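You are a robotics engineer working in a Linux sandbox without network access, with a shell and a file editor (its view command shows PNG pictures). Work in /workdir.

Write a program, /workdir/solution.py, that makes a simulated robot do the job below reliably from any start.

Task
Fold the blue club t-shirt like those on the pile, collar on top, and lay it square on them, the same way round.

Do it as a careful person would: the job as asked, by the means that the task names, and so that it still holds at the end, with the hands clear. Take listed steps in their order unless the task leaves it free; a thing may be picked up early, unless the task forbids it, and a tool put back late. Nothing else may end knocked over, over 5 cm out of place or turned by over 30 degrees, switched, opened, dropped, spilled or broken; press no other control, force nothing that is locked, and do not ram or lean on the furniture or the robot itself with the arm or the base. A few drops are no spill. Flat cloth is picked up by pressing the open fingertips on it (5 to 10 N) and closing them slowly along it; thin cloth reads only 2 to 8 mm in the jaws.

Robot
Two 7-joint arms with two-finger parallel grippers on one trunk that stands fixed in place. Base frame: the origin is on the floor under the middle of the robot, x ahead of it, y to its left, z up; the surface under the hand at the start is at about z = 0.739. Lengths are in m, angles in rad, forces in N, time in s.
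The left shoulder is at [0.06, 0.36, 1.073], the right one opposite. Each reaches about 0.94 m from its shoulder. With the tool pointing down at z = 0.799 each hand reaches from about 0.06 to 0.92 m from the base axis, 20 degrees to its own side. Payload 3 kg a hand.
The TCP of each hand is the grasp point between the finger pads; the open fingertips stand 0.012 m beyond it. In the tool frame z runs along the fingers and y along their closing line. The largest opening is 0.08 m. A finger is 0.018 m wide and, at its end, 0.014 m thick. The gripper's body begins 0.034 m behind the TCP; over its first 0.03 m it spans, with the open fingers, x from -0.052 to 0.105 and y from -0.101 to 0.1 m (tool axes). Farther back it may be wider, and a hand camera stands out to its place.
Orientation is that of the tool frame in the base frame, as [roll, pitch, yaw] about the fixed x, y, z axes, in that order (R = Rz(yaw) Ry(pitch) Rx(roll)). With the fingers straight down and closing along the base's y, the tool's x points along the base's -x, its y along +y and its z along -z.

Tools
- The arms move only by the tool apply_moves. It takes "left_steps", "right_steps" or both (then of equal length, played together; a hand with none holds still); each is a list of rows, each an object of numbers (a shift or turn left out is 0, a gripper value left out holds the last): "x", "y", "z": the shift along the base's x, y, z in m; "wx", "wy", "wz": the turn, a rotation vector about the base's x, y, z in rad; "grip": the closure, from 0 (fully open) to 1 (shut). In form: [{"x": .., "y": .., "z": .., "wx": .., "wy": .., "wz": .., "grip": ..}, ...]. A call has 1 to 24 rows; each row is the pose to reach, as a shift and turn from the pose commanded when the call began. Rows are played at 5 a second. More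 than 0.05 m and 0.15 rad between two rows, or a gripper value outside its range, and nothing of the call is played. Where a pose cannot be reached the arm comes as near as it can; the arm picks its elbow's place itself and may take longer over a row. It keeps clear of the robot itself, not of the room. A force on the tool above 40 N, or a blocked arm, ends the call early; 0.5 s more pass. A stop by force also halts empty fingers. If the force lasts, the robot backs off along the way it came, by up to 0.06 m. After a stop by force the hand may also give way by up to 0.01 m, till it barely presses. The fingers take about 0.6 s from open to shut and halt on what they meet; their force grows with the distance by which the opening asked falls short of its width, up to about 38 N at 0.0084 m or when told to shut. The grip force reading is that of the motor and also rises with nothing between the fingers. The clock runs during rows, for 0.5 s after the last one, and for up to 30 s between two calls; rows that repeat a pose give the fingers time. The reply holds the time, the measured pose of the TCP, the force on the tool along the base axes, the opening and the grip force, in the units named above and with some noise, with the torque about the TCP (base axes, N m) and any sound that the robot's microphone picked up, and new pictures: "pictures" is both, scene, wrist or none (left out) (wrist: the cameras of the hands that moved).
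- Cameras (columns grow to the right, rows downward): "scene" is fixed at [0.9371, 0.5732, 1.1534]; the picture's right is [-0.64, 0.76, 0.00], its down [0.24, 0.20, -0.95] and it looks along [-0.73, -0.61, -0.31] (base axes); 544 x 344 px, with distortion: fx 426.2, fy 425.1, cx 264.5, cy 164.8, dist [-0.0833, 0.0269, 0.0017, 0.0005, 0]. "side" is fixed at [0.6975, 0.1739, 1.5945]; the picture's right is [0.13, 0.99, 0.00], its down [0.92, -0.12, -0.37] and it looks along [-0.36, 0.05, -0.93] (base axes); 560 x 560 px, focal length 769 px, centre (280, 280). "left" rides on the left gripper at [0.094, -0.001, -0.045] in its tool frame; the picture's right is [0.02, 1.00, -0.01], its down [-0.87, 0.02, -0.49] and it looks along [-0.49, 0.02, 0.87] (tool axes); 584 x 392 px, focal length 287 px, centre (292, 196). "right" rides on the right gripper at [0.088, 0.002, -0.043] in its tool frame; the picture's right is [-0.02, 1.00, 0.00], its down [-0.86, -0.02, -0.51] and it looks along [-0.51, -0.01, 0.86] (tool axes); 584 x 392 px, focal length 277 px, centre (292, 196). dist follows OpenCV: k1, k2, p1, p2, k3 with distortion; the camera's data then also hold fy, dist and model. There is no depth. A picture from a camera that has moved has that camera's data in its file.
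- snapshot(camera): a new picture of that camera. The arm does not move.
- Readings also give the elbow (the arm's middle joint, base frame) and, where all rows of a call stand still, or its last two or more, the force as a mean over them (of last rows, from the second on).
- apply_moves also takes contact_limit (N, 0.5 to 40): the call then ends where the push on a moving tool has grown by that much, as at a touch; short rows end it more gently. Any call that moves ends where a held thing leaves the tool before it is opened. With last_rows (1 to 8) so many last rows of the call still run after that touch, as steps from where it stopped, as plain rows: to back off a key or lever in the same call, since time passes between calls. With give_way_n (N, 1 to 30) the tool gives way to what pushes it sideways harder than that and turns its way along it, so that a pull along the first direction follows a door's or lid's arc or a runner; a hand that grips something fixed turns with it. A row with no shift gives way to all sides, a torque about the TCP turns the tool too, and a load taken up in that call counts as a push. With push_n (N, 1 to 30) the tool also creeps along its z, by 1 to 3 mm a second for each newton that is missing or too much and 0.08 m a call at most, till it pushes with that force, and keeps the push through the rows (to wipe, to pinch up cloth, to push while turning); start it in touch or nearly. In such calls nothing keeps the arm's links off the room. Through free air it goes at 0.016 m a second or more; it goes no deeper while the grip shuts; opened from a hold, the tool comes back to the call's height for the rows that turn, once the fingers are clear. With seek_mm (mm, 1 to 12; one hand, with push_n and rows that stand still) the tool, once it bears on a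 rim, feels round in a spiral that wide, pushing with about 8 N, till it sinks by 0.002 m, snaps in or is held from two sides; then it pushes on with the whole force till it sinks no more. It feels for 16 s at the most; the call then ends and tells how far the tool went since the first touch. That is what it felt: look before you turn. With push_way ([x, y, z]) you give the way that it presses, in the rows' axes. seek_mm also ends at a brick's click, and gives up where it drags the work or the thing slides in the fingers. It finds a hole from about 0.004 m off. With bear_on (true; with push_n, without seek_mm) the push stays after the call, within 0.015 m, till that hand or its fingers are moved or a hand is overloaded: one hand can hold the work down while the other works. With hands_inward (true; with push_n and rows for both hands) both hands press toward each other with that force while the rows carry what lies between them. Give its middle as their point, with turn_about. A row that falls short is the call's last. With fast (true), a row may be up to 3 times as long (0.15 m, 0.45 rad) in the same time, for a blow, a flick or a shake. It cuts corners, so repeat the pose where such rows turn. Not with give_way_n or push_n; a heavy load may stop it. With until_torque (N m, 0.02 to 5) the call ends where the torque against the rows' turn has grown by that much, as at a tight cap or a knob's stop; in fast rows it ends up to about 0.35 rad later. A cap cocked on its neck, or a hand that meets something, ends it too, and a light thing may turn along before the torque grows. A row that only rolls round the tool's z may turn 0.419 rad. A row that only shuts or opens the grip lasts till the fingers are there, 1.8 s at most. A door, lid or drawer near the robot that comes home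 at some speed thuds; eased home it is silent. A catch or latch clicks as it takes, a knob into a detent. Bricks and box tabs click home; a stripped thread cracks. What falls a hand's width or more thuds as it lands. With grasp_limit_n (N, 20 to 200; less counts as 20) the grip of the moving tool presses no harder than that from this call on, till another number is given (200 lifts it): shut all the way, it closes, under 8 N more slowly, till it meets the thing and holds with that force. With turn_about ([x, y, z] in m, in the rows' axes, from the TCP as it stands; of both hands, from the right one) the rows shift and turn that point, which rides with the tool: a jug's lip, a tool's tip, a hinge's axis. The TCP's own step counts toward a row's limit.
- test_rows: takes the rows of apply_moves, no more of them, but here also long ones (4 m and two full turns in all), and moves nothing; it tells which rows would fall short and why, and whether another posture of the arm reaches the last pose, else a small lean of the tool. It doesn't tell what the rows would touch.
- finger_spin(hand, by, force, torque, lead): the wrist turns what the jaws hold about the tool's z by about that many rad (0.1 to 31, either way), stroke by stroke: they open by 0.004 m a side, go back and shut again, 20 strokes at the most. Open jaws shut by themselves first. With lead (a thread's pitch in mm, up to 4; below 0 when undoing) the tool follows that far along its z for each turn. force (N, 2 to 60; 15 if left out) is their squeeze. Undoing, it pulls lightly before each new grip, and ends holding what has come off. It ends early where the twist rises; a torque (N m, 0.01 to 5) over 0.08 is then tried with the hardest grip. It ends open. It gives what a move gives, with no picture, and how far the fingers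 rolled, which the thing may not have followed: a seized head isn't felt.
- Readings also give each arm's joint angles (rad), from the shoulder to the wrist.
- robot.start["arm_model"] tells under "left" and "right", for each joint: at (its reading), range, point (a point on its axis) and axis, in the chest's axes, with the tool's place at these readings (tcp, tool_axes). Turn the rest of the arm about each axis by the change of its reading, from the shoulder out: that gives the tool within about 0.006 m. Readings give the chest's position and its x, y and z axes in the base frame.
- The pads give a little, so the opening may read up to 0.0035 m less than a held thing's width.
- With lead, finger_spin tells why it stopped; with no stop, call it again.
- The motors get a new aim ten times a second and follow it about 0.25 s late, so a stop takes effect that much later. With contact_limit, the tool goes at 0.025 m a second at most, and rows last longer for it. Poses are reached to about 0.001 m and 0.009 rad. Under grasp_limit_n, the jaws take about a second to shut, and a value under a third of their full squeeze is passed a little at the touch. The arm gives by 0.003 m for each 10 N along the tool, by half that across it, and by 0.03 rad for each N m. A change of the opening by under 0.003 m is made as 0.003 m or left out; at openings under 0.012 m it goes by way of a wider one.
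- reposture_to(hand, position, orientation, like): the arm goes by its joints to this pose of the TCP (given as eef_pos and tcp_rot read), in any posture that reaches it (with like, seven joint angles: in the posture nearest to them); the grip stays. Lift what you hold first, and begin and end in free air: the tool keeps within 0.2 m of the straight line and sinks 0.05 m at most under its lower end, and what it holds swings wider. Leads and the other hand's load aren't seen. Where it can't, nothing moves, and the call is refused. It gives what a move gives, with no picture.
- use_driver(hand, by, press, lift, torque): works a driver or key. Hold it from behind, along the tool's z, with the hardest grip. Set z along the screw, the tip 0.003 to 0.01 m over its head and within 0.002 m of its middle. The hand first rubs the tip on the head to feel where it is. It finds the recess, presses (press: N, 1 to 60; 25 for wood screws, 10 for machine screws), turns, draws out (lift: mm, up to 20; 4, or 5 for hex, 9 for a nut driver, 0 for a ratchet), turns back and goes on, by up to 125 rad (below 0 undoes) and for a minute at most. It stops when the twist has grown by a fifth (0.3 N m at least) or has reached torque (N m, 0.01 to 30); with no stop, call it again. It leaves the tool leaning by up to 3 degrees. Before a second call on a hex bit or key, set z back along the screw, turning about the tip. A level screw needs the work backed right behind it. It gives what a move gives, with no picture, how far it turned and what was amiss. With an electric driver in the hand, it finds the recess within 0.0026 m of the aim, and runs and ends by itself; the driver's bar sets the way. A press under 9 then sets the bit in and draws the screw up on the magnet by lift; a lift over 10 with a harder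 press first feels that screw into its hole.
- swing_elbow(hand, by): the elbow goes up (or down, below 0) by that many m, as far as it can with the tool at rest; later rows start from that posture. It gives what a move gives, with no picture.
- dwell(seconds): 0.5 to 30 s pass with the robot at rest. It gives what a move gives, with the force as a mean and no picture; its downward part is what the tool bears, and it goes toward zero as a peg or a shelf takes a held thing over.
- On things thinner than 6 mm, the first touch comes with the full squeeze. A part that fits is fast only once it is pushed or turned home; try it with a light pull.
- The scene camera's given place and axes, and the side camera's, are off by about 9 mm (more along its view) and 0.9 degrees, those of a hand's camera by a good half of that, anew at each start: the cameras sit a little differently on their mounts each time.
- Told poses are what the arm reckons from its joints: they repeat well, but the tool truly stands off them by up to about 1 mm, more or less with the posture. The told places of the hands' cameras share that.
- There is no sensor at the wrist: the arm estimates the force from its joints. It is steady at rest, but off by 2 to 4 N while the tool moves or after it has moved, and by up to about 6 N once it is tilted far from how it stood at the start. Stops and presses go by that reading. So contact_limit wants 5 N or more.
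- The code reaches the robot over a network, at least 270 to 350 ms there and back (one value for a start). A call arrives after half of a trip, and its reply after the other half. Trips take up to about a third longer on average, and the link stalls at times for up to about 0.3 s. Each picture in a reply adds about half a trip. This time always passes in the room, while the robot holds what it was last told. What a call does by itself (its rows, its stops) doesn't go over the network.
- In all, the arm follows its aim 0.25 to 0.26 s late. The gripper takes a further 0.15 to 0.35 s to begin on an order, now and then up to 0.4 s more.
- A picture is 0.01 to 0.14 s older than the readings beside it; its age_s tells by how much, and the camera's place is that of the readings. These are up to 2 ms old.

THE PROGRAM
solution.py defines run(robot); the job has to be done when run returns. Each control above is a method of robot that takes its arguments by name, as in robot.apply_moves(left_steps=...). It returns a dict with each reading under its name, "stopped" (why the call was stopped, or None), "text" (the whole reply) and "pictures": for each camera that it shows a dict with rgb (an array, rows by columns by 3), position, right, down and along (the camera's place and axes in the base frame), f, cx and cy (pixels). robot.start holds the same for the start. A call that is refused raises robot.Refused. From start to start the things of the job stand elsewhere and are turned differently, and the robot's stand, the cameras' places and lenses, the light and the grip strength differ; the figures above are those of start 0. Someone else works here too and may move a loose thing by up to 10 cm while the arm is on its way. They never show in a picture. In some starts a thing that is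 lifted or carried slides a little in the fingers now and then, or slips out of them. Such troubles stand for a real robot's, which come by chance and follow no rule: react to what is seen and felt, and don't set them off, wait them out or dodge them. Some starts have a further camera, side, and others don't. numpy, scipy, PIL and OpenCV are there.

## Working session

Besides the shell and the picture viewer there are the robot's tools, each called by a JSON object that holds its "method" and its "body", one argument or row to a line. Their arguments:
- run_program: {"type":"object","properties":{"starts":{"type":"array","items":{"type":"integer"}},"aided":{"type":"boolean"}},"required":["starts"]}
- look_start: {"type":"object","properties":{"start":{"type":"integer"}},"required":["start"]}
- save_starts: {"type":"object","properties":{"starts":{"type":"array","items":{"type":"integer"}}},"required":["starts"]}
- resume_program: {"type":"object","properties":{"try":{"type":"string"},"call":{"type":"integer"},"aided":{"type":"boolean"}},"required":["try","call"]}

Start 0 reads:
t: 0.0
left_eef_pos: [0.4608, 0.3414, 1.1033]
left_tcp_rot: [3.141, 0.0, -3.141]
left_force: [0.0, 0.0, 0.0]
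left_torque: [0.0, 0.0, 0.0]
left_width: 0.08
left_grasp_force: 0.0
left_joint angles: [0.033, -0.475, 0.012, 2.466, 0.007, 1.15, 0.042]
left_elbow: [-0.011, 0.3608, 1.3919]
right_eef_pos: [0.4805, -0.0665, 1.0195]
right_tcp_rot: [-3.142, 0.0, 3.142]
right_force: [0.0, 0.0, 0.0]
right_torque: [0.0, 0.0, 0.0]
right_width: 0.08
right_grasp_force: 0.0
right_joint angles: [0.536, -0.044, 0.073, 2.262, 0.003, 0.925, 0.606]
right_elbow: [0.1162, -0.32, 1.392]
chest position: [-0.0001, 0.0, 1.0728]
chest axes: [[1.0, 0.0002, 0.0], [-0.0002, 1.0, 0.0], [0.0, 0.0, 1.0]]
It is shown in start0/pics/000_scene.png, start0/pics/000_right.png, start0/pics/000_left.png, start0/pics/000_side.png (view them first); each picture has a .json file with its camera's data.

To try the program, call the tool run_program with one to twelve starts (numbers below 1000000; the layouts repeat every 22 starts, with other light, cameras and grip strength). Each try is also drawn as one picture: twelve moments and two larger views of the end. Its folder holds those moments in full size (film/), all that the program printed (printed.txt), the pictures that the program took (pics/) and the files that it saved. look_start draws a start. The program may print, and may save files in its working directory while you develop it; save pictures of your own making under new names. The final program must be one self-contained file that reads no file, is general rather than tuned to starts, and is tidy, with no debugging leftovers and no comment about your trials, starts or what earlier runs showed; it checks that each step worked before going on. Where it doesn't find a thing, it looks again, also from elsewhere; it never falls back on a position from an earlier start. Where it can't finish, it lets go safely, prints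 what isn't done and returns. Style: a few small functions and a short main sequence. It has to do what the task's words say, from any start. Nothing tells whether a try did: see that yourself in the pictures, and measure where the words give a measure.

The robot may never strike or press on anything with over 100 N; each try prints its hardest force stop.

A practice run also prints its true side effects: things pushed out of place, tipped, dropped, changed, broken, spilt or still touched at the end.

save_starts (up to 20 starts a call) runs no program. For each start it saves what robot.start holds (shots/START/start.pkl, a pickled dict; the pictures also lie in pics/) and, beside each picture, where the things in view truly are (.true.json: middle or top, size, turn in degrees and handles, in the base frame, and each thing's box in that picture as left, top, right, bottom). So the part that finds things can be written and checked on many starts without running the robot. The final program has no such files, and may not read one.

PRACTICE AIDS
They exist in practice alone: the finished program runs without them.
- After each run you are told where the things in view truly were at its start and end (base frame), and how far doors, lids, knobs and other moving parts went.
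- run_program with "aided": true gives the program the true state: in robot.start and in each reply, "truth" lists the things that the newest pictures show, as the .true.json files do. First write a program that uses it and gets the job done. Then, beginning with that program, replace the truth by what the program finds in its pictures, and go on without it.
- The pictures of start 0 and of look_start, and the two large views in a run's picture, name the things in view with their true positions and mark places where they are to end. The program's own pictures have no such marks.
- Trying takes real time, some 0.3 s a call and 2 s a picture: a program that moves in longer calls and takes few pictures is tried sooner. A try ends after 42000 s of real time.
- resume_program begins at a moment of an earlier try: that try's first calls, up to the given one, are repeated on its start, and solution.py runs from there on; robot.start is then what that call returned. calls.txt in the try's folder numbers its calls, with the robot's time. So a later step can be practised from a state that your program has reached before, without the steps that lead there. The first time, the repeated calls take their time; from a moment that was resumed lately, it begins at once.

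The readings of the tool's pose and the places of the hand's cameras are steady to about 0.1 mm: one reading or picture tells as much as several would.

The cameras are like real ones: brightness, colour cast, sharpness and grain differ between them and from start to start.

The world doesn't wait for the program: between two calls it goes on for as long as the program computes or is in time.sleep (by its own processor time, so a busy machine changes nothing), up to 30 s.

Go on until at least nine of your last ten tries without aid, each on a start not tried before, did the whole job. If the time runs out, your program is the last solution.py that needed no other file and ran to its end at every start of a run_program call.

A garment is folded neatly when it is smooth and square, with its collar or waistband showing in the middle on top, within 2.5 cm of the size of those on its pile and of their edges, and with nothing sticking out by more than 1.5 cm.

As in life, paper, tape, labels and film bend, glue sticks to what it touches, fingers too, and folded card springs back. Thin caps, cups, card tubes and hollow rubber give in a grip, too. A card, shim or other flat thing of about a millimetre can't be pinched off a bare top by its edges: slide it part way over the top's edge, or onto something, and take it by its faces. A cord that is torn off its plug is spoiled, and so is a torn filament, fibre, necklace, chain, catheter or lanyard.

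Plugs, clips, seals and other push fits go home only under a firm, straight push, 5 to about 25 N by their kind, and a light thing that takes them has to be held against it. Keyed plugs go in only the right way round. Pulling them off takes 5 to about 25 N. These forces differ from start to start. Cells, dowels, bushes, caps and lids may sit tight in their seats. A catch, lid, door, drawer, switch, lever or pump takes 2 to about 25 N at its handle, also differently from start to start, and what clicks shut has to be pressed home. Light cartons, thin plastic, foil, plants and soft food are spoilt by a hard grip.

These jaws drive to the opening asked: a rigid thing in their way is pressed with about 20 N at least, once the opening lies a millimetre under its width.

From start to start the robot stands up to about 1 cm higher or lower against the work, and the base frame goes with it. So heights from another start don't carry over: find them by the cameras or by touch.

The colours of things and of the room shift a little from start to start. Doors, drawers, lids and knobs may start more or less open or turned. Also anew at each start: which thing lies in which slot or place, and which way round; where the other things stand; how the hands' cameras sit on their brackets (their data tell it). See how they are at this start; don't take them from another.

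```bash
cd /workdir; ls -laR . | head -50; cat start0/pics/*.json; nproc; free -g
```

```text
.:
total 16
drwxr-xr-x  4 agent agent 4096 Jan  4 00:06 .
drwxr-xr-x 22 root  root  4096 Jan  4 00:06 ..
drwxr-xr-x  2 agent agent 4096 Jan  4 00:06 pics
drwxr-xr-x  3 agent agent 4096 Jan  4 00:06 start0

./pics:
total 8
drwxr-xr-x 2 agent agent 4096 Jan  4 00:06 .
drwxr-xr-x 4 agent agent 4096 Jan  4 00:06 ..

./start0:
total 12
drwxr-xr-x 3 agent agent 4096 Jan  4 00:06 .
drwxr-xr-x 4 agent agent 4096 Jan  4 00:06 ..
drwxr-xr-x 2 agent agent 4096 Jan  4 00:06 pics

./start0/pics:
total 1336
drwxr-xr-x 2 agent agent   4096 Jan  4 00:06 .
drwxr-xr-x 3 agent agent   4096 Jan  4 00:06 ..
-rw-r--r-- 1 agent agent    197 Jan  1  1970 000_left.json
-rw-r--r-- 1 agent agent 315419 Jan  1  1970 000_left.png
-rw-r--r-- 1 agent agent    200 Jan  1  1970 000_right.json
-rw-r--r-- 1 agent agent 297779 Jan  1  1970 000_right.png
-rw-r--r-- 1 agent agent    275 Jan  1  1970 000_scene.json
-rw-r--r-- 1 agent agent 273118 Jan  1  1970 000_scene.png
-rw-r--r-- 1 agent agent    195 Jan  1  1970 000_side.json
-rw-r--r-- 1 agent agent 449535 Jan  1  1970 000_side.png
{"position": [0.3675, 0.3401, 1.1489], "right": [-0.0205, 0.9997, 0.0064], "down": [0.8698, 0.0147, 0.4932], "along": [0.493, 0.0156, -0.8699], "f": 286.7, "cx": 292.0, "cy": 196.0, "age_s": 0.033}{"position": [0.3913, -0.0634, 1.0625], "right": [0.0257, 0.9997, -0.0009], "down": [0.8573, -0.0215, 0.5144], "along": [0.5142, -0.014, -0.8576], "f": 277.3, "cx": 292.0, "cy": 196.0, "age_s": 0.016}{"position": [0.9371, 0.5732, 1.1534], "right": [-0.6443, 0.7648, 0.0], "down": [0.2363, 0.199, -0.9511], "along": [-0.7274, -0.6127, -0.3089], "f": 426.2, "cx": 264.5, "cy": 164.8, "fy": 425.1, "dist": [-0.0833, 0.0269, 0.0017, 0.0005, 0], "model":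 "radial", "age_s": 0.077}{"position": [0.6975, 0.1739, 1.5945], "right": [0.133, 0.9911, 0.0], "down": [0.9216, -0.1237, -0.368], "along": [-0.3647, 0.0489, -0.9298], "f": 769.3, "cx": 280.0, "cy": 280.0, "age_s": 0.073}2
               total        used        free      shared  buff/cache   available
Mem:               3           0           3           0           0           3
Swap:              0           0           0
```

View /workdir/start0/pics/000_scene.png

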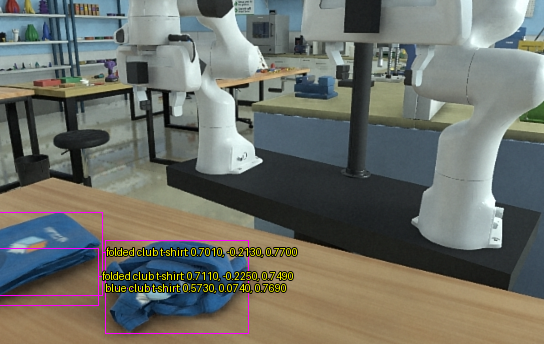

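View /workdir/start0/pics/000_side.png

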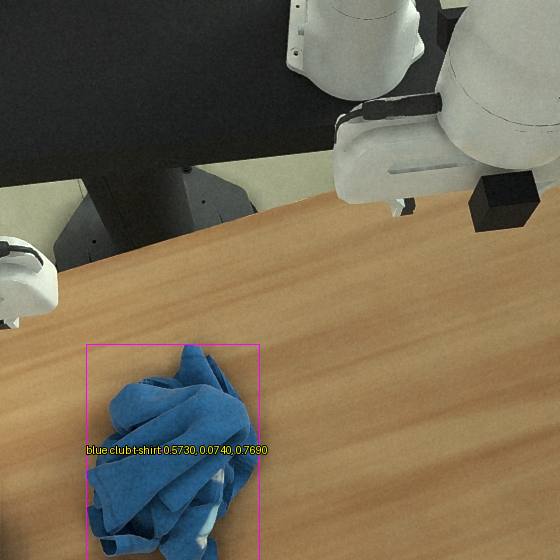

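View /workdir/start0/pics/000_left.png

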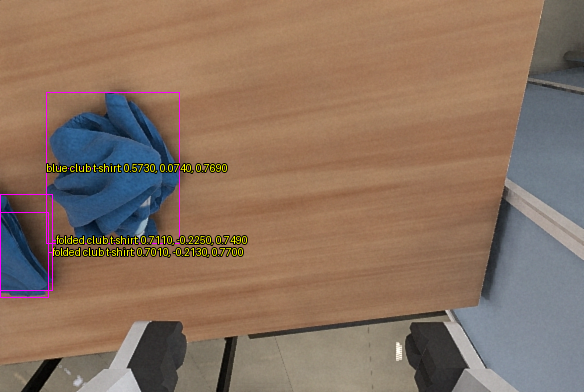

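View /workdir/start0/pics/000_right.png

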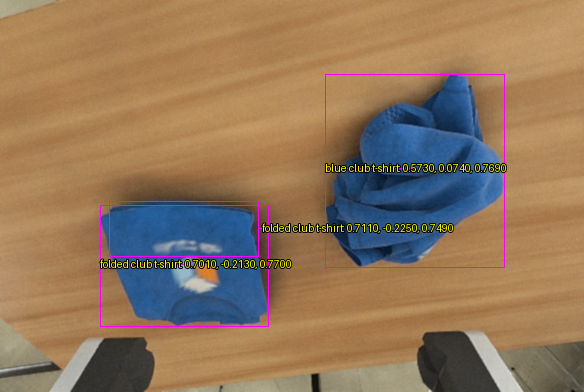

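{"method": "save_starts", "body": {
  "starts": [0,1,2,3,4,5,6,7,8,9,10,11,12,13,14,15,16,17,18,19]
}}

```text
shots/0: start.pkl, pics/000_scene.true.json, pics/000_right.true.json, pics/000_left.true.json, pics/000_side.true.json
shots/1: start.pkl, pics/000_scene.true.json, pics/000_right.true.json, pics/000_left.true.json, pics/000_side.true.json
shots/2: start.pkl, pics/000_scene.true.json, pics/000_right.true.json, pics/000_left.true.json, pics/000_side.true.json
shots/3: start.pkl, pics/000_scene.true.json, pics/000_right.true.json, pics/000_left.true.json, pics/000_side.true.json
shots/4: start.pkl, pics/000_scene.true.json, pics/000_right.true.json, pics/000_left.true.json, pics/000_side.true.json
shots/5: start.pkl, pics/000_scene.true.json, pics/000_right.true.json, pics/000_left.true.json, pics/000_side.true.json
shots/6: start.pkl, pics/000_scene.true.json, pics/000_right.true.json, pics/000_left.true.json, pics/000_side.true.json
shots/7: start.pkl, pics/000_scene.true.json, pics/000_right.true.json, pics/000_left.true.json, pics/000_side.true.json
shots/8: start.pkl, pics/000_scene.true.json, pics/000_right.true.json, pics/000_left.true.json, pics/000_side.true.json
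shots/9: start.pkl, pics/000_scene.true.json, pics/000_right.true.json, pics/000_left.true.json, pics/000_side.true.json
shots/10: start.pkl, pics/000_scene.true.json, pics/000_right.true.json, pics/000_left.true.json, pics/000_side.true.json
shots/11: start.pkl, pics/000_scene.true.json, pics/000_right.true.json, pics/000_left.true.json, pics/000_side.true.json
shots/12: start.pkl, pics/000_scene.true.json, pics/000_right.true.json, pics/000_left.true.json, pics/000_side.true.json
shots/13: start.pkl, pics/000_scene.true.json, pics/000_right.true.json, pics/000_left.true.json, pics/000_side.true.json
shots/14: start.pkl, pics/000_scene.true.json, pics/000_right.true.json, pics/000_left.true.json, pics/000_side.true.json
shots/15: start.pkl, pics/000_scene.true.json, pics/000_right.true.json, pics/000_left.true.json, pics/000_side.true.json
shots/16: start.pkl, pics/000_scene.true.json, pics/000_right.true.json, pics/000_left.true.json, pics/000_side.true.json
shots/17: start.pkl, pics/000_scene.true.json, pics/000_right.true.json, pics/000_left.true.json, pics/000_side.true.json
shots/18: start.pkl, pics/000_scene.true.json, pics/000_right.true.json, pics/000_left.true.json, pics/000_side.true.json
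shots/19: start.pkl, pics/000_scene.true.json, pics/000_right.true.json, pics/000_left.true.json, pics/000_side.true.json
```

```bash
cd /workdir; ls -laR shots | head -40; cat shots/0/pics/*.true.json; python3 -V; pip list 2>/dev/null; which gcc g++ cc clang
```

```text
shots:
total 88
drwxr-xr-x 22 agent agent 4096 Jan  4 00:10 .
drwxr-xr-x  5 agent agent 4096 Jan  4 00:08 ..
drwxr-xr-x  3 agent agent 4096 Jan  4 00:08 0
drwxr-xr-x  3 agent agent 4096 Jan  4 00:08 1
drwxr-xr-x  3 agent agent 4096 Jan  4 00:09 10
drwxr-xr-x  3 agent agent 4096 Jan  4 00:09 11
drwxr-xr-x  3 agent agent 4096 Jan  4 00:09 12
drwxr-xr-x  3 agent agent 4096 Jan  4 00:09 13
drwxr-xr-x  3 agent agent 4096 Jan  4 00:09 14
drwxr-xr-x  3 agent agent 4096 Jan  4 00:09 15
drwxr-xr-x  3 agent agent 4096 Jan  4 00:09 16
drwxr-xr-x  3 agent agent 4096 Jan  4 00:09 17
drwxr-xr-x  3 agent agent 4096 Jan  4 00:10 18
drwxr-xr-x  3 agent agent 4096 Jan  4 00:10 19
drwxr-xr-x  3 agent agent 4096 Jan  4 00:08 2
drwxr-xr-x  3 agent agent 4096 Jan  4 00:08 3
drwxr-xr-x  3 agent agent 4096 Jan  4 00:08 4
drwxr-xr-x  3 agent agent 4096 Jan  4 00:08 5
drwxr-xr-x  3 agent agent 4096 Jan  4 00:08 6
drwxr-xr-x  3 agent agent 4096 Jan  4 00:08 7
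drwxr-xr-x  3 agent agent 4096 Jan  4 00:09 8
drwxr-xr-x  3 agent agent 4096 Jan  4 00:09 9

shots/0:
total 2828
drwxr-xr-x  3 agent agent    4096 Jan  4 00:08 .
drwxr-xr-x 22 agent agent    4096 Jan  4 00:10 ..
drwxr-xr-x  2 agent agent    4096 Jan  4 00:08 pics
-rw-r--r--  1 agent agent 2880854 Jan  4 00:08 start.pkl

shots/0/pics:
total 1432
drwxr-xr-x 2 agent agent   4096 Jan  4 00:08 .
drwxr-xr-x 3 agent agent   4096 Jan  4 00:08 ..
-rw-r--r-- 1 agent agent    197 Jan  1  1970 000_left.json
-rw-r--r-- 1 agent agent 333890 Jan  1  1970 000_left.png
-rw-r--r-- 1 agent agent    752 Jan  1  1970 000_left.true.json
-rw-r--r-- 1 agent agent    200 Jan  1  1970 000_right.json
{"time_s": 0.0, "things": [{"name": "blue club t-shirt", "centre": [0.573, 0.074, 0.769], "corners": [[0.515, 0.155, 0.748], [0.442, 0.097, 0.754], [0.627, -0.018, 0.752], [0.686, 0.11, 0.745]], "top_z": 0.827, "own_corners": [[0.498, 0.045, 0.741], [0.581, 0.044, 0.744], [0.613, -0.003, 0.74], [0.476, 0.114, 0.74]], "lies_open": 0.18, "neck": [0.668, 0.111, 0.748], "box": [46, 92, 179, 243]}, {"name": "folded club t-shirt", "centre": [0.701, -0.213, 0.77], "size": [0.215, 0.244, 0.021], "yaw": -92.0, "tilt": 0, "foot_top_z": [0.76, 0.78], "box": [0, 212, 48, 297]}, {"name": "folded club t-shirt", "centre": [0.711, -0.225, 0.749], "size": [0.215, 0.244, 0.021], "yaw": -94.0, "tilt": 0, "foot_top_z": [0.737, 0.761], "box": [0, 194, 52, 290]}]}{"time_s": 0.0, "things": [{"name": "blue club t-shirt", "centre": [0.573, 0.074, 0.769], "corners": [[0.515, 0.155, 0.748], [0.442, 0.097, 0.754], [0.627, -0.018, 0.752], [0.686, 0.11, 0.745]], "top_z": 0.827, "own_corners": [[0.498, 0.045, 0.741], [0.581, 0.044, 0.744], [0.613, -0.003, 0.74], [0.476, 0.114, 0.74]], "lies_open": 0.18, "neck": [0.668, 0.111, 0.748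], "box": [325, 74, 504, 267]}, {"name": "folded club t-shirt", "centre": [0.701, -0.213, 0.77], "size": [0.215, 0.244, 0.021], "yaw": -92.0, "tilt": 0, "foot_top_z": [0.76, 0.78], "box": [100, 205, 268, 326]}, {"name": "folded club t-shirt", "centre": [0.711, -0.225, 0.749], "size": [0.215, 0.244, 0.021], "yaw": -94.0, "tilt": 0, "foot_top_z": [0.737, 0.761], "box": [109, 201, 258, 256]}]}{"time_s": 0.0, "things": [{"name": "blue club t-shirt", "centre": [0.573, 0.074, 0.769], "corners": [[0.515, 0.155, 0.748], [0.442, 0.097, 0.754], [0.627, -0.018, 0.752], [0.686, 0.11, 0.745]], "top_z": 0.827, "own_corners": [[0.498, 0.045, 0.741], [0.581, 0.044, 0.744], [0.613, -0.003, 0.74], [0.476, 0.114, 0.74]], "lies_open": 0.18, "neck": [0.668, 0.111, 0.748], "box": [105, 240, 248, 333]}, {"name": "folded club t-shirt", "centre": [0.701, -0.213, 0.77], "size": [0.215, 0.244, 0.021], "yaw": -92.0, "tilt": 0, "foot_top_z": [0.76, 0.78], "box": [-23, 212, 102, 295]}, {"name": "folded club t-shirt", "centre": [0.711, -0.225, 0.749], "size": [0.215, 0.244, 0.021], "yaw": -94.0, "tilt": 0, "foot_top_z": [0.737, 0.761], "box": [-22, 248, 98, 305]}]}{"time_s": 0.0, "things": [{"name": "blue club t-shirt", "centre": [0.573, 0.074, 0.769], "corners": [[0.515, 0.155, 0.748], [0.442, 0.097, 0.754], [0.627, -0.018, 0.752], [0.686, 0.11, 0.745]], "top_z": 0.827, "own_corners": [[0.498, 0.045, 0.741], [0.581, 0.044, 0.744], [0.613, -0.003, 0.74], [0.476, 0.114, 0.74]], "lies_open": 0.18, "neck": [0.668, 0.111, 0.748], "box": [86, 344, 259, 560]}, {"name": "folded club t-shirt", "centre": [0.701, -0.213, 0.77], "size": [0.215, 0.244, 0.021], "yaw": -92.0, "tilt": 0, "foot_top_z": [0.76, 0.78]}, {"name": "folded club t-shirt", "centre": [0.711, -0.225, 0.749], "size": [0.215, 0.244, 0.021], "yaw":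 -94.0, "tilt": 0, "foot_top_z": [0.737, 0.761]}]}Python 3.13.15which: no gcc in (/usr/local/sbin:/usr/local/bin:/usr/sbin:/usr/bin:/sbin:/bin)
which: no g++ in (/usr/local/sbin:/usr/local/bin:/usr/sbin:/usr/bin:/sbin:/bin)
which: no cc in (/usr/local/sbin:/usr/local/bin:/usr/sbin:/usr/bin:/sbin:/bin)
which: no clang in (/usr/local/sbin:/usr/local/bin:/usr/sbin:/usr/bin:/sbin:/bin)
```

{"method": "save_starts", "body": {
  "starts": [20,21,22,23,24,25]
}}

```text
shots/20: start.pkl, pics/000_scene.true.json, pics/000_right.true.json, pics/000_left.true.json, pics/000_side.true.json
shots/21: start.pkl, pics/000_scene.true.json, pics/000_right.true.json, pics/000_left.true.json, pics/000_side.true.json
shots/22: start.pkl, pics/000_scene.true.json, pics/000_right.true.json, pics/000_left.true.json, pics/000_side.true.json
shots/23: start.pkl, pics/000_scene.true.json, pics/000_right.true.json, pics/000_left.true.json, pics/000_side.true.json
shots/24: start.pkl, pics/000_scene.true.json, pics/000_right.true.json, pics/000_left.true.json, pics/000_side.true.json
shots/25: start.pkl, pics/000_scene.true.json, pics/000_right.true.json, pics/000_left.true.json, pics/000_side.true.json
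```

```bash
cd /workdir; python3 -c "
import pkgutil
print([m.name for m in pkgutil.iter_modules() if 'site-packages' in str(m.module_finder)])
import numpy, scipy, cv2, PIL
print(numpy.__version__, scipy.__version__, cv2.__version__, PIL.__version__)
import pickle
s=pickle.load(open('shots/0/start.pkl','rb'))
for k,v in s.items():
    if k!='pictures': print(k, v)
for k,v in s['pictures'].items(): print(k, {a:b for a,b in v.items() if a!='rgb'})
"
python3 - <<'E'
import json,glob,pickle
for i in range(26):
    seen={}
    for f in sorted(glob.glob(f'/workdir/shots/{i}/pics/*.true.json')):
        for t in json.load(open(f))['things']:
            t.pop('box',None)
            seen[(t['name'],tuple(t['centre']))]=t
    s=pickle.load(open(f'/workdir/shots/{i}/start.pkl','rb'))
    print(i, list(s['pictures']), s['left_eef_pos'], s['right_eef_pos'])
    for t in seen.values():
        t.pop('corners',None)
        print('   ',t)
E
```

```text
['OpenGL', 'PIL', 'absl', 'etils', 'fsspec', 'glfw', 'importlib_resources', 'mujoco', 'numpy', 'scipy', 'typing_extensions', 'zipp']
2.3.5 1.16.1 4.12.0 12.3.0
stopped None
text t: 0.0
left_eef_pos: [0.4608, 0.3414, 1.1033]
left_tcp_rot: [3.141, 0.0, -3.141]
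left_force: [0.0, 0.0, 0.0]
left_torque: [0.0, 0.0, 0.0]
left_width: 0.08
left_grasp_force: 0.0
left_joint angles: [0.033, -0.475, 0.012, 2.466, 0.007, 1.15, 0.042]
left_elbow: [-0.011, 0.3608, 1.3919]
right_eef_pos: [0.4805, -0.0665, 1.0195]
right_tcp_rot: [-3.142, 0.0, 3.142]
right_force: [0.0, 0.0, 0.0]
right_torque: [0.0, 0.0, 0.0]
right_width: 0.08
right_grasp_force: 0.0
right_joint angles: [0.536, -0.044, 0.073, 2.262, 0.003, 0.925, 0.606]
right_elbow: [0.1162, -0.32, 1.392]
chest position: [-0.0001, 0.0, 1.0728]
chest axes: [[1.0, 0.0002, 0.0], [-0.0002, 1.0, 0.0], [0.0, 0.0, 1.0]]
t 0.0
left_eef_pos [0.4608, 0.3414, 1.1033]
left_tcp_rot [3.141, 0.0, -3.141]
left_force [0.0, 0.0, 0.0]
left_torque [0.0, 0.0, 0.0]
left_width 0.08
left_grasp_force 0.0
left_joint angles [0.033, -0.475, 0.012, 2.466, 0.007, 1.15, 0.042]
left_elbow [-0.011, 0.3608, 1.3919]
right_eef_pos [0.4805, -0.0665, 1.0195]
right_tcp_rot [-3.142, 0.0, 3.142]
right_force [0.0, 0.0, 0.0]
right_torque [0.0, 0.0, 0.0]
right_width 0.08
right_grasp_force 0.0
right_joint angles [0.536, -0.044, 0.073, 2.262, 0.003, 0.925, 0.606]
right_elbow [0.1162, -0.32, 1.392]
chest position [-0.0001, 0.0, 1.0728]
chest axes [[1.0, 0.0002, 0.0], [-0.0002, 1.0, 0.0], [0.0, 0.0, 1.0]]
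arm_model {'left': {'at': [0.03246, -0.47438, 0.01274, 2.46563, 0.00628, 1.15087, 0.04154], 'range': [[-2.86234, 2.86234], [-1.72788, 1.72788], [-2.86234, 2.86234], [0.10472, 3.03687], [-2.86234, 2.86234], [-0.57596, 3.12414], [-3.64774, 2.07694]], 'point': [[0.06, 0.36, 0.0], [0.06, 0.36, 0.0], [-0.0843, 0.3647, 0.2811], [-0.011, 0.3612, 0.3188], [0.3729, 0.3449, 0.2374], [0.3729, 0.3449, 0.2374], [0.4608, 0.3413, 0.1303]], 'axis': [[0.0, 0.0, -1.0], [0.0324, 0.9995, 0.0], [0.4566, -0.0148, -0.8896], [0.0438, 0.999, 0.0059], [-0.9122, 0.0376, 0.4081], [0.0413, 0.9991, 0.0001], [0.0005, -0.0001, 1.0]], 'slides': [False, False, False, False, False, False, False], 'tcp': [0.4607, 0.3413, 0.0303], 'tool_axes': [[-1.0, -0.0003, 0.0005], [-0.0003, 1.0, 0.0001], [-0.0005, 0.0001, -1.0]]}, 'right': {'at': [0.53512, -0.04346, 0.07383, 2.2616, 0.00419, 0.92433, 0.6058], 'range': [[-2.86234, 2.86234], [-1.72788, 1.72788], [-2.86234, 2.86234], [0.10472, 3.03687], [-2.86234, 2.86234], [-0.57596, 3.12414], [-3.64774, 2.07694]], 'point': [[0.06, -0.36, 0.0], [0.06, -0.36, 0.0], [0.0482, -0.367, 0.3157], [0.1158, -0.3199, 0.3193], [0.4082, -0.1167, 0.1535], [0.4082, -0.1167, 0.1535], [0.4804, -0.0666, 0.0464]], 'axis': [[0.0, 0.0, 1.0], [-0.5099, 0.8602, 0.0], [-0.0374, -0.0222, 0.9991], [-0.5719, 0.8203, -0.0032], [0.6554, 0.4546, -0.6032], [-0.5699, 0.8217, 0.0001], [-0.0008, -0.0005, -1.0]], 'slides': [False, False, False, False, False, False, False], 'tcp': [0.4803, -0.0666, -0.0536], 'tool_axes': [[-1.0, -0.0006, 0.0008], [-0.0006, 1.0, -0.0005], [-0.0008, -0.0005, -1.0]]}}
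scene {'position': array([0.9371, 0.5732, 1.1534]), 'right': array([-0.6443,  0.7648,  0.    ]), 'down': array([ 0.2363,  0.199 , -0.9511]), 'along': array([-0.7274, -0.6127, -0.3089]), 'f': 426.2, 'cx': 264.5, 'cy': 164.8, 'fy': 425.1, 'dist': array([-0.0833,  0.0269,  0.0017,  0.0005,  0.    ]), 'model': 'radial', 'age_s': 0.077}
right {'position': array([ 0.3913, -0.0634,  1.0625]), 'right': array([ 2.570e-02,  9.997e-01, -9.000e-04]), 'down': array([ 0.8573, -0.0215,  0.5144]), 'along': array([ 0.5142, -0.014 , -0.8576]), 'f': 277.3, 'cx': 292.0, 'cy': 196.0, 'age_s': 0.016}
left {'position': array([0.3675, 0.3401, 1.1489]), 'right': array([-0.0205,  0.9997,  0.0064]), 'down': array([0.8698, 0.0147, 0.4932]), 'along': array([ 0.493 ,  0.0156, -0.8699]), 'f': 286.7, 'cx': 292.0, 'cy': 196.0, 'age_s': 0.033}
side {'position': array([0.6975, 0.1739, 1.5945]), 'right': array([0.133 , 0.9911, 0.    ]), 'down': array([ 0.9216, -0.1237, -0.368 ]), 'along': array([-0.3647,  0.0489, -0.9298]), 'f': 769.3, 'cx': 280.0, 'cy': 280.0, 'age_s': 0.073}
0 ['scene', 'right', 'left', 'side'] [0.4608, 0.3414, 1.1033] [0.4805, -0.0665, 1.0195]
    {'name': 'blue club t-shirt', 'centre': [0.573, 0.074, 0.769], 'top_z': 0.827, 'own_corners': [[0.498, 0.045, 0.741], [0.581, 0.044, 0.744], [0.613, -0.003, 0.74], [0.476, 0.114, 0.74]], 'lies_open': 0.18, 'neck': [0.668, 0.111, 0.748]}
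    {'name': 'folded club t-shirt', 'centre': [0.701, -0.213, 0.77], 'size': [0.215, 0.244, 0.021], 'yaw': -92.0, 'tilt': 0, 'foot_top_z': [0.76, 0.78]}
    {'name': 'folded club t-shirt', 'centre': [0.711, -0.225, 0.749], 'size': [0.215, 0.244, 0.021], 'yaw': -94.0, 'tilt': 0, 'foot_top_z': [0.737, 0.761]}
1 ['scene', 'right', 'left', 'side'] [0.5085, 0.1116, 1.0039] [0.5508, -0.4202, 1.0828]
    {'name': 'blue club t-shirt', 'centre': [0.552, -0.111, 0.766], 'top_z': 0.824, 'own_corners': [[0.493, -0.056, 0.738], [0.528, -0.131, 0.741], [0.501, -0.181, 0.737], [0.545, -0.006, 0.737]], 'lies_open': 0.18, 'neck': [0.627, -0.179, 0.746]}
    {'name': 'folded club t-shirt', 'centre': [0.468, -0.538, 0.767], 'size': [0.215, 0.244, 0.021], 'yaw': -86.0, 'tilt': 0, 'foot_top_z': [0.757, 0.778]}
    {'name': 'folded club t-shirt', 'centre': [0.482, -0.539, 0.747], 'size': [0.215, 0.244, 0.021], 'yaw': -88.0, 'tilt': 0, 'foot_top_z': [0.735, 0.758]}
2 ['scene', 'right', 'left', 'side'] [0.5118, 0.2128, 1.0194] [0.4762, -0.2326, 1.0514]
    {'name': 'blue club t-shirt', 'centre': [0.585, -0.031, 0.764], 'top_z': 0.822, 'own_corners': [[0.505, -0.024, 0.736], [0.579, -0.061, 0.739], [0.587, -0.117, 0.735], [0.516, 0.048, 0.735]], 'lies_open': 0.17, 'neck': [0.687, -0.039, 0.744]}
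    {'name': 'folded club t-shirt', 'centre': [0.633, -0.423, 0.765], 'size': [0.215, 0.244, 0.021], 'yaw': -102.0, 'tilt': 0, 'foot_top_z': [0.755, 0.776]}
    {'name': 'folded club t-shirt', 'centre': [0.641, -0.431, 0.745], 'size': [0.215, 0.244, 0.021], 'yaw': -105.0, 'tilt': 0, 'foot_top_z': [0.733, 0.757]}
3 ['scene', 'right', 'left', 'side'] [0.5806, 0.2265, 1.0805] [0.5617, -0.2245, 0.9975]
    {'name': 'blue club t-shirt', 'centre': [0.656, -0.022, 0.766], 'top_z': 0.824, 'own_corners': [[0.59, 0.024, 0.737], [0.635, -0.045, 0.74], [0.614, -0.098, 0.737], [0.635, 0.08, 0.737]], 'lies_open': 0.18, 'neck': [0.74, -0.08, 0.745]}
    {'name': 'folded club t-shirt', 'centre': [0.563, -0.418, 0.767], 'size': [0.215, 0.244, 0.021], 'yaw': -85.0, 'tilt': 0, 'foot_top_z': [0.756, 0.777]}
    {'name': 'folded club t-shirt', 'centre': [0.577, -0.421, 0.746], 'size': [0.215, 0.244, 0.021], 'yaw': -88.0, 'tilt': 0, 'foot_top_z': [0.734, 0.758]}
4 ['scene', 'right', 'left', 'side'] [0.4899, 0.2316, 1.0882] [0.5428, -0.2323, 1.0356]
    {'name': 'blue club t-shirt', 'centre': [0.557, 0.055, 0.762], 'top_z': 0.82, 'own_corners': [[0.478, 0.07, 0.734], [0.548, 0.026, 0.737], [0.551, -0.031, 0.733], [0.495, 0.14, 0.733]], 'lies_open': 0.18, 'neck': [0.657, 0.038, 0.742]}
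    {'name': 'folded club t-shirt', 'centre': [0.412, -0.363, 0.763], 'size': [0.215, 0.244, 0.021], 'yaw': -88.0, 'tilt': 0, 'foot_top_z': [0.753, 0.774]}
    {'name': 'folded club t-shirt', 'centre': [0.426, -0.364, 0.743], 'size': [0.215, 0.244, 0.021], 'yaw': -91.0, 'tilt': 0, 'foot_top_z': [0.731, 0.755]}
5 ['scene', 'right', 'left', 'side'] [0.6148, 0.2506, 1.0103] [0.5426, -0.2852, 1.061]
    {'name': 'blue club t-shirt', 'centre': [0.829, 0.027, 0.77], 'top_z': 0.828, 'own_corners': [[0.901, -0.009, 0.741], [0.845, 0.053, 0.744], [0.857, 0.108, 0.741], [0.865, -0.072, 0.741]], 'lies_open': 0.18, 'neck': [0.737, 0.07, 0.749]}
    {'name': 'folded club t-shirt', 'centre': [0.854, 0.348, 0.771], 'size': [0.215, 0.244, 0.021], 'yaw': 94.0, 'tilt': 0, 'foot_top_z': [0.761, 0.781]}
    {'name': 'folded club t-shirt', 'centre': [0.841, 0.352, 0.75], 'size': [0.215, 0.244, 0.021], 'yaw': 92.0, 'tilt': 0, 'foot_top_z': [0.738, 0.762]}
6 ['scene', 'right', 'left', 'side'] [0.6072, 0.2939, 1.0797] [0.6136, -0.3201, 1.0665]
    {'name': 'blue club t-shirt', 'centre': [0.717, -0.053, 0.766], 'top_z': 0.824, 'own_corners': [[0.651, -0.007, 0.738], [0.696, -0.076, 0.741], [0.675, -0.129, 0.737], [0.697, 0.05, 0.737]], 'lies_open': 0.18, 'neck': [0.801, -0.112, 0.745]}
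    {'name': 'folded club t-shirt', 'centre': [0.68, -0.377, 0.767], 'size': [0.215, 0.244, 0.021], 'yaw': -79.0, 'tilt': 0, 'foot_top_z': [0.757, 0.778]}
    {'name': 'folded club t-shirt', 'centre': [0.692, -0.383, 0.746], 'size': [0.215, 0.244, 0.021], 'yaw': -82.0, 'tilt': 0, 'foot_top_z': [0.734, 0.758]}
7 ['scene', 'right', 'left', 'side'] [0.6023, 0.2739, 1.0261] [0.4901, -0.2105, 1.0696]
    {'name': 'blue club t-shirt', 'centre': [0.625, -0.01, 0.767], 'top_z': 0.825, 'own_corners': [[0.545, -0.014, 0.738], [0.623, -0.041, 0.742], [0.638, -0.096, 0.738], [0.546, 0.059, 0.738]], 'lies_open': 0.18, 'neck': [0.727, -0.005, 0.746]}
    {'name': 'folded club t-shirt', 'centre': [0.62, -0.343, 0.768], 'size': [0.215, 0.244, 0.021], 'yaw': -73.0, 'tilt': 0, 'foot_top_z': [0.758, 0.778]}
    {'name': 'folded club t-shirt', 'centre': [0.633, -0.341, 0.747], 'size': [0.215, 0.244, 0.021], 'yaw': -76.0, 'tilt': 0, 'foot_top_z': [0.735, 0.759]}
8 ['scene', 'right', 'left', 'side'] [0.4632, 0.2992, 1.0471] [0.4795, -0.0702, 1.0038]
    {'name': 'blue club t-shirt', 'centre': [0.552, 0.139, 0.761], 'top_z': 0.819, 'own_corners': [[0.473, 0.156, 0.732], [0.542, 0.11, 0.735], [0.544, 0.053, 0.732], [0.492, 0.226, 0.732]], 'lies_open': 0.18, 'neck': [0.652, 0.119, 0.74]}
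    {'name': 'folded club t-shirt', 'centre': [0.587, -0.272, 0.762], 'size': [0.215, 0.244, 0.021], 'yaw': -105.0, 'tilt': 0, 'foot_top_z': [0.751, 0.772]}
    {'name': 'folded club t-shirt', 'centre': [0.593, -0.277, 0.741], 'size': [0.215, 0.244, 0.021], 'yaw': -108.0, 'tilt': 0, 'foot_top_z': [0.729, 0.753]}
9 ['scene', 'right', 'left', 'side'] [0.5101, 0.3667, 1.0652] [0.5224, -0.1475, 0.9969]
    {'name': 'blue club t-shirt', 'centre': [0.497, 0.12, 0.763], 'top_z': 0.821, 'own_corners': [[0.436, 0.172, 0.735], [0.475, 0.099, 0.738], [0.45, 0.048, 0.734], [0.485, 0.224, 0.734]], 'lies_open': 0.18, 'neck': [0.576, 0.055, 0.742]}
    {'name': 'folded club t-shirt', 'centre': [0.615, -0.188, 0.764], 'size': [0.215, 0.244, 0.021], 'yaw': -101.0, 'tilt': 0, 'foot_top_z': [0.754, 0.775]}
    {'name': 'folded club t-shirt', 'centre': [0.623, -0.204, 0.743], 'size': [0.215, 0.244, 0.021], 'yaw': -104.0, 'tilt': 0, 'foot_top_z': [0.731, 0.755]}
10 ['scene', 'right', 'left', 'side'] [0.524, 0.2996, 1.0319] [0.5497, -0.2356, 1.0505]
    {'name': 'blue club t-shirt', 'centre': [0.679, 0.089, 0.773], 'top_z': 0.831, 'own_corners': [[0.608, 0.127, 0.744], [0.661, 0.064, 0.747], [0.647, 0.009, 0.744], [0.647, 0.189, 0.744]], 'lies_open': 0.18, 'neck': [0.769, 0.041, 0.752]}
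    {'name': 'folded club t-shirt', 'centre': [0.757, -0.456, 0.774], 'size': [0.215, 0.244, 0.021], 'yaw': -55.0, 'tilt': 0, 'foot_top_z': [0.763, 0.784]}
    {'name': 'folded club t-shirt', 'centre': [0.77, -0.456, 0.753], 'size': [0.215, 0.244, 0.021], 'yaw': -58.0, 'tilt': 0, 'foot_top_z': [0.741, 0.765]}
11 ['scene', 'right', 'left', 'side'] [0.6082, 0.29, 1.0298] [0.6219, -0.1989, 1.006]
    {'name': 'blue club t-shirt', 'centre': [0.856, -0.018, 0.772], 'top_z': 0.83, 'own_corners': [[0.793, 0.031, 0.744], [0.834, -0.04, 0.747], [0.811, -0.092, 0.743], [0.841, 0.086, 0.743]], 'lies_open': 0.18, 'neck': [0.937, -0.08, 0.752]}
    {'name': 'folded club t-shirt', 'centre': [0.676, -0.295, 0.773], 'size': [0.215, 0.244, 0.021], 'yaw': -80.0, 'tilt': 0, 'foot_top_z': [0.763, 0.784]}
    {'name': 'folded club t-shirt', 'centre': [0.688, -0.298, 0.753], 'size': [0.215, 0.244, 0.021], 'yaw': -82.0, 'tilt': 0, 'foot_top_z': [0.741, 0.765]}
12 ['scene', 'right', 'left', 'side'] [0.5382, 0.2219, 1.104] [0.5354, -0.2144, 1.0754]
    {'name': 'blue club t-shirt', 'centre': [0.644, 0.025, 0.774], 'top_z': 0.832, 'own_corners': [[0.583, 0.078, 0.746], [0.621, 0.004, 0.749], [0.594, -0.046, 0.745], [0.634, 0.129, 0.745]], 'lies_open': 0.18, 'neck': [0.721, -0.042, 0.754]}
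    {'name': 'folded club t-shirt', 'centre': [0.682, -0.436, 0.775], 'size': [0.215, 0.244, 0.021], 'yaw': -67.0, 'tilt': 0, 'foot_top_z': [0.765, 0.786]}
    {'name': 'folded club t-shirt', 'centre': [0.695, -0.438, 0.755], 'size': [0.215, 0.244, 0.021], 'yaw': -70.0, 'tilt': 0, 'foot_top_z': [0.743, 0.767]}
13 ['scene', 'right', 'left', 'side'] [0.5759, 0.2045, 1.025] [0.6385, -0.2223, 1.0239]
    {'name': 'blue club t-shirt', 'centre': [0.581, -0.019, 0.767], 'top_z': 0.825, 'own_corners': [[0.501, -0.023, 0.739], [0.579, -0.049, 0.742], [0.596, -0.104, 0.738], [0.501, 0.049, 0.738]], 'lies_open': 0.18, 'neck': [0.683, -0.011, 0.746]}
    {'name': 'folded club t-shirt', 'centre': [0.533, -0.449, 0.768], 'size': [0.215, 0.244, 0.021], 'yaw': -116.0, 'tilt': 0, 'foot_top_z': [0.758, 0.779]}
    {'name': 'folded club t-shirt', 'centre': [0.539, -0.456, 0.747], 'size': [0.215, 0.244, 0.021], 'yaw': -119.0, 'tilt': 0, 'foot_top_z': [0.736, 0.759]}
14 ['scene', 'right', 'left', 'side'] [0.4933, 0.3349, 1.0141] [0.6537, -0.1646, 1.0178]
    {'name': 'blue club t-shirt', 'centre': [0.551, 0.092, 0.76], 'top_z': 0.818, 'own_corners': [[0.473, 0.112, 0.732], [0.54, 0.063, 0.735], [0.539, 0.006, 0.731], [0.496, 0.181, 0.731]], 'lies_open': 0.18, 'neck': [0.65, 0.067, 0.74]}
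    {'name': 'folded club t-shirt', 'centre': [0.623, -0.19, 0.761], 'size': [0.215, 0.244, 0.021], 'yaw': -42.0, 'tilt': 0, 'foot_top_z': [0.751, 0.772]}
    {'name': 'folded club t-shirt', 'centre': [0.635, -0.188, 0.741], 'size': [0.215, 0.244, 0.021], 'yaw': -45.0, 'tilt': 0, 'foot_top_z': [0.729, 0.753]}
15 ['scene', 'right', 'left', 'side'] [0.4876, 0.181, 1.0834] [0.567, -0.2867, 1.0461]
    {'name': 'blue club t-shirt', 'centre': [0.572, -0.038, 0.774], 'top_z': 0.832, 'own_corners': [[0.492, -0.048, 0.745], [0.572, -0.069, 0.748], [0.593, -0.121, 0.745], [0.486, 0.024, 0.745]], 'lies_open': 0.18, 'neck': [0.672, -0.023, 0.753]}
    {'name': 'folded club t-shirt', 'centre': [0.627, -0.499, 0.775], 'size': [0.215, 0.244, 0.021], 'yaw': -116.0, 'tilt': 0, 'foot_top_z': [0.764, 0.785]}
    {'name': 'folded club t-shirt', 'centre': [0.632, -0.505, 0.754], 'size': [0.215, 0.244, 0.021], 'yaw': -118.0, 'tilt': 0, 'foot_top_z': [0.742, 0.766]}
16 ['scene', 'right', 'left', 'side'] [0.5137, 0.3332, 1.0091] [0.4093, -0.0338, 1.074]
    {'name': 'blue club t-shirt', 'centre': [0.516, 0.14, 0.769], 'top_z': 0.827, 'own_corners': [[0.44, 0.167, 0.74], [0.503, 0.112, 0.743], [0.497, 0.056, 0.74], [0.468, 0.233, 0.74]], 'lies_open': 0.18, 'neck': [0.613, 0.108, 0.748]}
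    {'name': 'folded club t-shirt', 'centre': [0.564, -0.224, 0.77], 'size': [0.215, 0.244, 0.021], 'yaw': -83.0, 'tilt': 0, 'foot_top_z': [0.76, 0.78]}
    {'name': 'folded club t-shirt', 'centre': [0.577, -0.228, 0.749], 'size': [0.215, 0.244, 0.021], 'yaw': -85.0, 'tilt': 0, 'foot_top_z': [0.737, 0.761]}
17 ['scene', 'right', 'left', 'side'] [0.5406, 0.3858, 1.074] [0.6155, -0.1296, 1.0385]
    {'name': 'blue club t-shirt', 'centre': [0.65, 0.1, 0.772], 'top_z': 0.83, 'own_corners': [[0.569, 0.092, 0.744], [0.649, 0.069, 0.747], [0.668, 0.015, 0.743], [0.567, 0.164, 0.743]], 'lies_open': 0.18, 'neck': [0.751, 0.111, 0.752]}
    {'name': 'folded club t-shirt', 'centre': [0.714, -0.299, 0.773], 'size': [0.215, 0.244, 0.021], 'yaw': -71.0, 'tilt': 0, 'foot_top_z': [0.763, 0.784]}
    {'name': 'folded club t-shirt', 'centre': [0.728, -0.298, 0.753], 'size': [0.215, 0.244, 0.021], 'yaw': -73.0, 'tilt': 0, 'foot_top_z': [0.741, 0.764]}
18 ['scene', 'right', 'left', 'side'] [0.6576, 0.1973, 1.1127] [0.5557, -0.2376, 1.0593]
    {'name': 'blue club t-shirt', 'centre': [0.561, -0.061, 0.774], 'top_z': 0.832, 'own_corners': [[0.481, -0.069, 0.745], [0.56, -0.092, 0.748], [0.579, -0.145, 0.745], [0.477, 0.003, 0.745]], 'lies_open': 0.18, 'neck': [0.662, -0.049, 0.753]}
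    {'name': 'folded club t-shirt', 'centre': [0.505, -0.353, 0.775], 'size': [0.215, 0.244, 0.021], 'yaw': -78.0, 'tilt': 0, 'foot_top_z': [0.765, 0.785]}
    {'name': 'folded club t-shirt', 'centre': [0.519, -0.352, 0.754], 'size': [0.215, 0.244, 0.021], 'yaw': -80.0, 'tilt': 0, 'foot_top_z': [0.742, 0.766]}
19 ['scene', 'right', 'left', 'side'] [0.6423, 0.2658, 1.1013] [0.6226, -0.2105, 1.0526]
    {'name': 'blue club t-shirt', 'centre': [0.81, -0.019, 0.779], 'top_z': 0.837, 'own_corners': [[0.758, 0.041, 0.751], [0.785, -0.037, 0.754], [0.752, -0.083, 0.75], [0.814, 0.086, 0.75]], 'lies_open': 0.18, 'neck': [0.878, -0.095, 0.759]}
    {'name': 'folded club t-shirt', 'centre': [0.735, -0.458, 0.78], 'size': [0.215, 0.244, 0.021], 'yaw': -100.0, 'tilt': 0, 'foot_top_z': [0.77, 0.791]}
    {'name': 'folded club t-shirt', 'centre': [0.745, -0.466, 0.76], 'size': [0.215, 0.244, 0.021], 'yaw': -103.0, 'tilt': 0, 'foot_top_z': [0.748, 0.772]}
20 ['scene', 'right', 'left', 'side'] [0.5727, 0.1954, 1.0622] [0.4845, -0.2352, 1.0617]
    {'name': 'blue club t-shirt', 'centre': [0.642, -0.082, 0.77], 'top_z': 0.828, 'own_corners': [[0.586, -0.024, 0.742], [0.618, -0.101, 0.745], [0.588, -0.149, 0.741], [0.64, 0.023, 0.741]], 'lies_open': 0.18, 'neck': [0.715, -0.153, 0.749]}
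    {'name': 'folded club t-shirt', 'centre': [0.424, -0.463, 0.771], 'size': [0.215, 0.244, 0.021], 'yaw': -112.0, 'tilt': 0, 'foot_top_z': [0.761, 0.782]}
    {'name': 'folded club t-shirt', 'centre': [0.428, -0.48, 0.75], 'size': [0.215, 0.244, 0.021], 'yaw': -115.0, 'tilt': 0, 'foot_top_z': [0.738, 0.762]}
21 ['scene', 'right', 'left', 'side'] [0.6743, 0.1853, 1.0414] [0.5864, -0.3263, 1.0612]
    {'name': 'blue club t-shirt', 'centre': [0.823, -0.007, 0.762], 'top_z': 0.82, 'own_corners': [[0.902, -0.022, 0.734], [0.832, 0.022, 0.737], [0.829, 0.079, 0.733], [0.884, -0.092, 0.733]], 'lies_open': 0.18, 'neck': [0.722, 0.011, 0.741]}
    {'name': 'folded club t-shirt', 'centre': [0.714, 0.4, 0.763], 'size': [0.215, 0.244, 0.021], 'yaw': 113.0, 'tilt': 0, 'foot_top_z': [0.753, 0.774]}
    {'name': 'folded club t-shirt', 'centre': [0.701, 0.396, 0.742], 'size': [0.215, 0.244, 0.021], 'yaw': 110.0, 'tilt': 0, 'foot_top_z': [0.73, 0.754]}
22 ['scene', 'right', 'left', 'side'] [0.5259, 0.3573, 1.009] [0.6486, -0.1468, 1.0592]
    {'name': 'blue club t-shirt', 'centre': [0.632, 0.034, 0.777], 'top_z': 0.835, 'own_corners': [[0.557, 0.005, 0.749], [0.64, 0.004, 0.752], [0.672, -0.043, 0.748], [0.535, 0.074, 0.748]], 'lies_open': 0.18, 'neck': [0.727, 0.072, 0.757]}
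    {'name': 'folded club t-shirt', 'centre': [0.759, -0.252, 0.778], 'size': [0.215, 0.244, 0.021], 'yaw': -92.0, 'tilt': 0, 'foot_top_z': [0.768, 0.789]}
    {'name': 'folded club t-shirt', 'centre': [0.77, -0.264, 0.758], 'size': [0.215, 0.244, 0.021], 'yaw': -94.0, 'tilt': 0, 'foot_top_z': [0.746, 0.77]}
23 ['scene', 'right', 'left', 'side'] [0.5866, 0.2082, 1.0975] [0.5109, -0.194, 1.0496]
    {'name': 'blue club t-shirt', 'centre': [0.729, 0.006, 0.778], 'top_z': 0.836, 'own_corners': [[0.67, 0.061, 0.75], [0.705, -0.014, 0.753], [0.677, -0.063, 0.75], [0.722, 0.111, 0.75]], 'lies_open': 0.18, 'neck': [0.804, -0.062, 0.758]}
    {'name': 'folded club t-shirt', 'centre': [0.645, -0.421, 0.78], 'size': [0.215, 0.244, 0.021], 'yaw': -86.0, 'tilt': 0, 'foot_top_z': [0.769, 0.79]}
    {'name': 'folded club t-shirt', 'centre': [0.658, -0.422, 0.759], 'size': [0.215, 0.244, 0.021], 'yaw': -88.0, 'tilt': 0, 'foot_top_z': [0.747, 0.771]}
24 ['scene', 'right', 'left', 'side'] [0.5012, 0.194, 1.0621] [0.6028, -0.2868, 1.0796]
    {'name': 'blue club t-shirt', 'centre': [0.73, 0.012, 0.774], 'top_z': 0.832, 'own_corners': [[0.81, 0.004, 0.745], [0.737, 0.042, 0.748], [0.728, 0.098, 0.745], [0.8, -0.067, 0.745]], 'lies_open': 0.17, 'neck': [0.629, 0.019, 0.753]}
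    {'name': 'folded club t-shirt', 'centre': [0.682, 0.404, 0.775], 'size': [0.215, 0.244, 0.021], 'yaw': 78.0, 'tilt': 0, 'foot_top_z': [0.764, 0.785]}
    {'name': 'folded club t-shirt', 'centre': [0.674, 0.412, 0.754], 'size': [0.215, 0.244, 0.021], 'yaw': 75.0, 'tilt': 0, 'foot_top_z': [0.742, 0.766]}
25 ['scene', 'right', 'left', 'side'] [0.6176, 0.295, 1.061] [0.6243, -0.2787, 1.1098]
    {'name': 'blue club t-shirt', 'centre': [0.656, -0.022, 0.778], 'top_z': 0.836, 'own_corners': [[0.59, 0.024, 0.75], [0.635, -0.045, 0.753], [0.614, -0.098, 0.749], [0.635, 0.081, 0.749]], 'lies_open': 0.18, 'neck': [0.74, -0.08, 0.757]}
    {'name': 'folded club t-shirt', 'centre': [0.563, -0.418, 0.779], 'size': [0.215, 0.244, 0.021], 'yaw': -85.0, 'tilt': 0, 'foot_top_z': [0.769, 0.79]}
    {'name': 'folded club t-shirt', 'centre': [0.577, -0.421, 0.758], 'size': [0.215, 0.244, 0.021], 'yaw': -88.0, 'tilt': 0, 'foot_top_z': [0.747, 0.77]}
```

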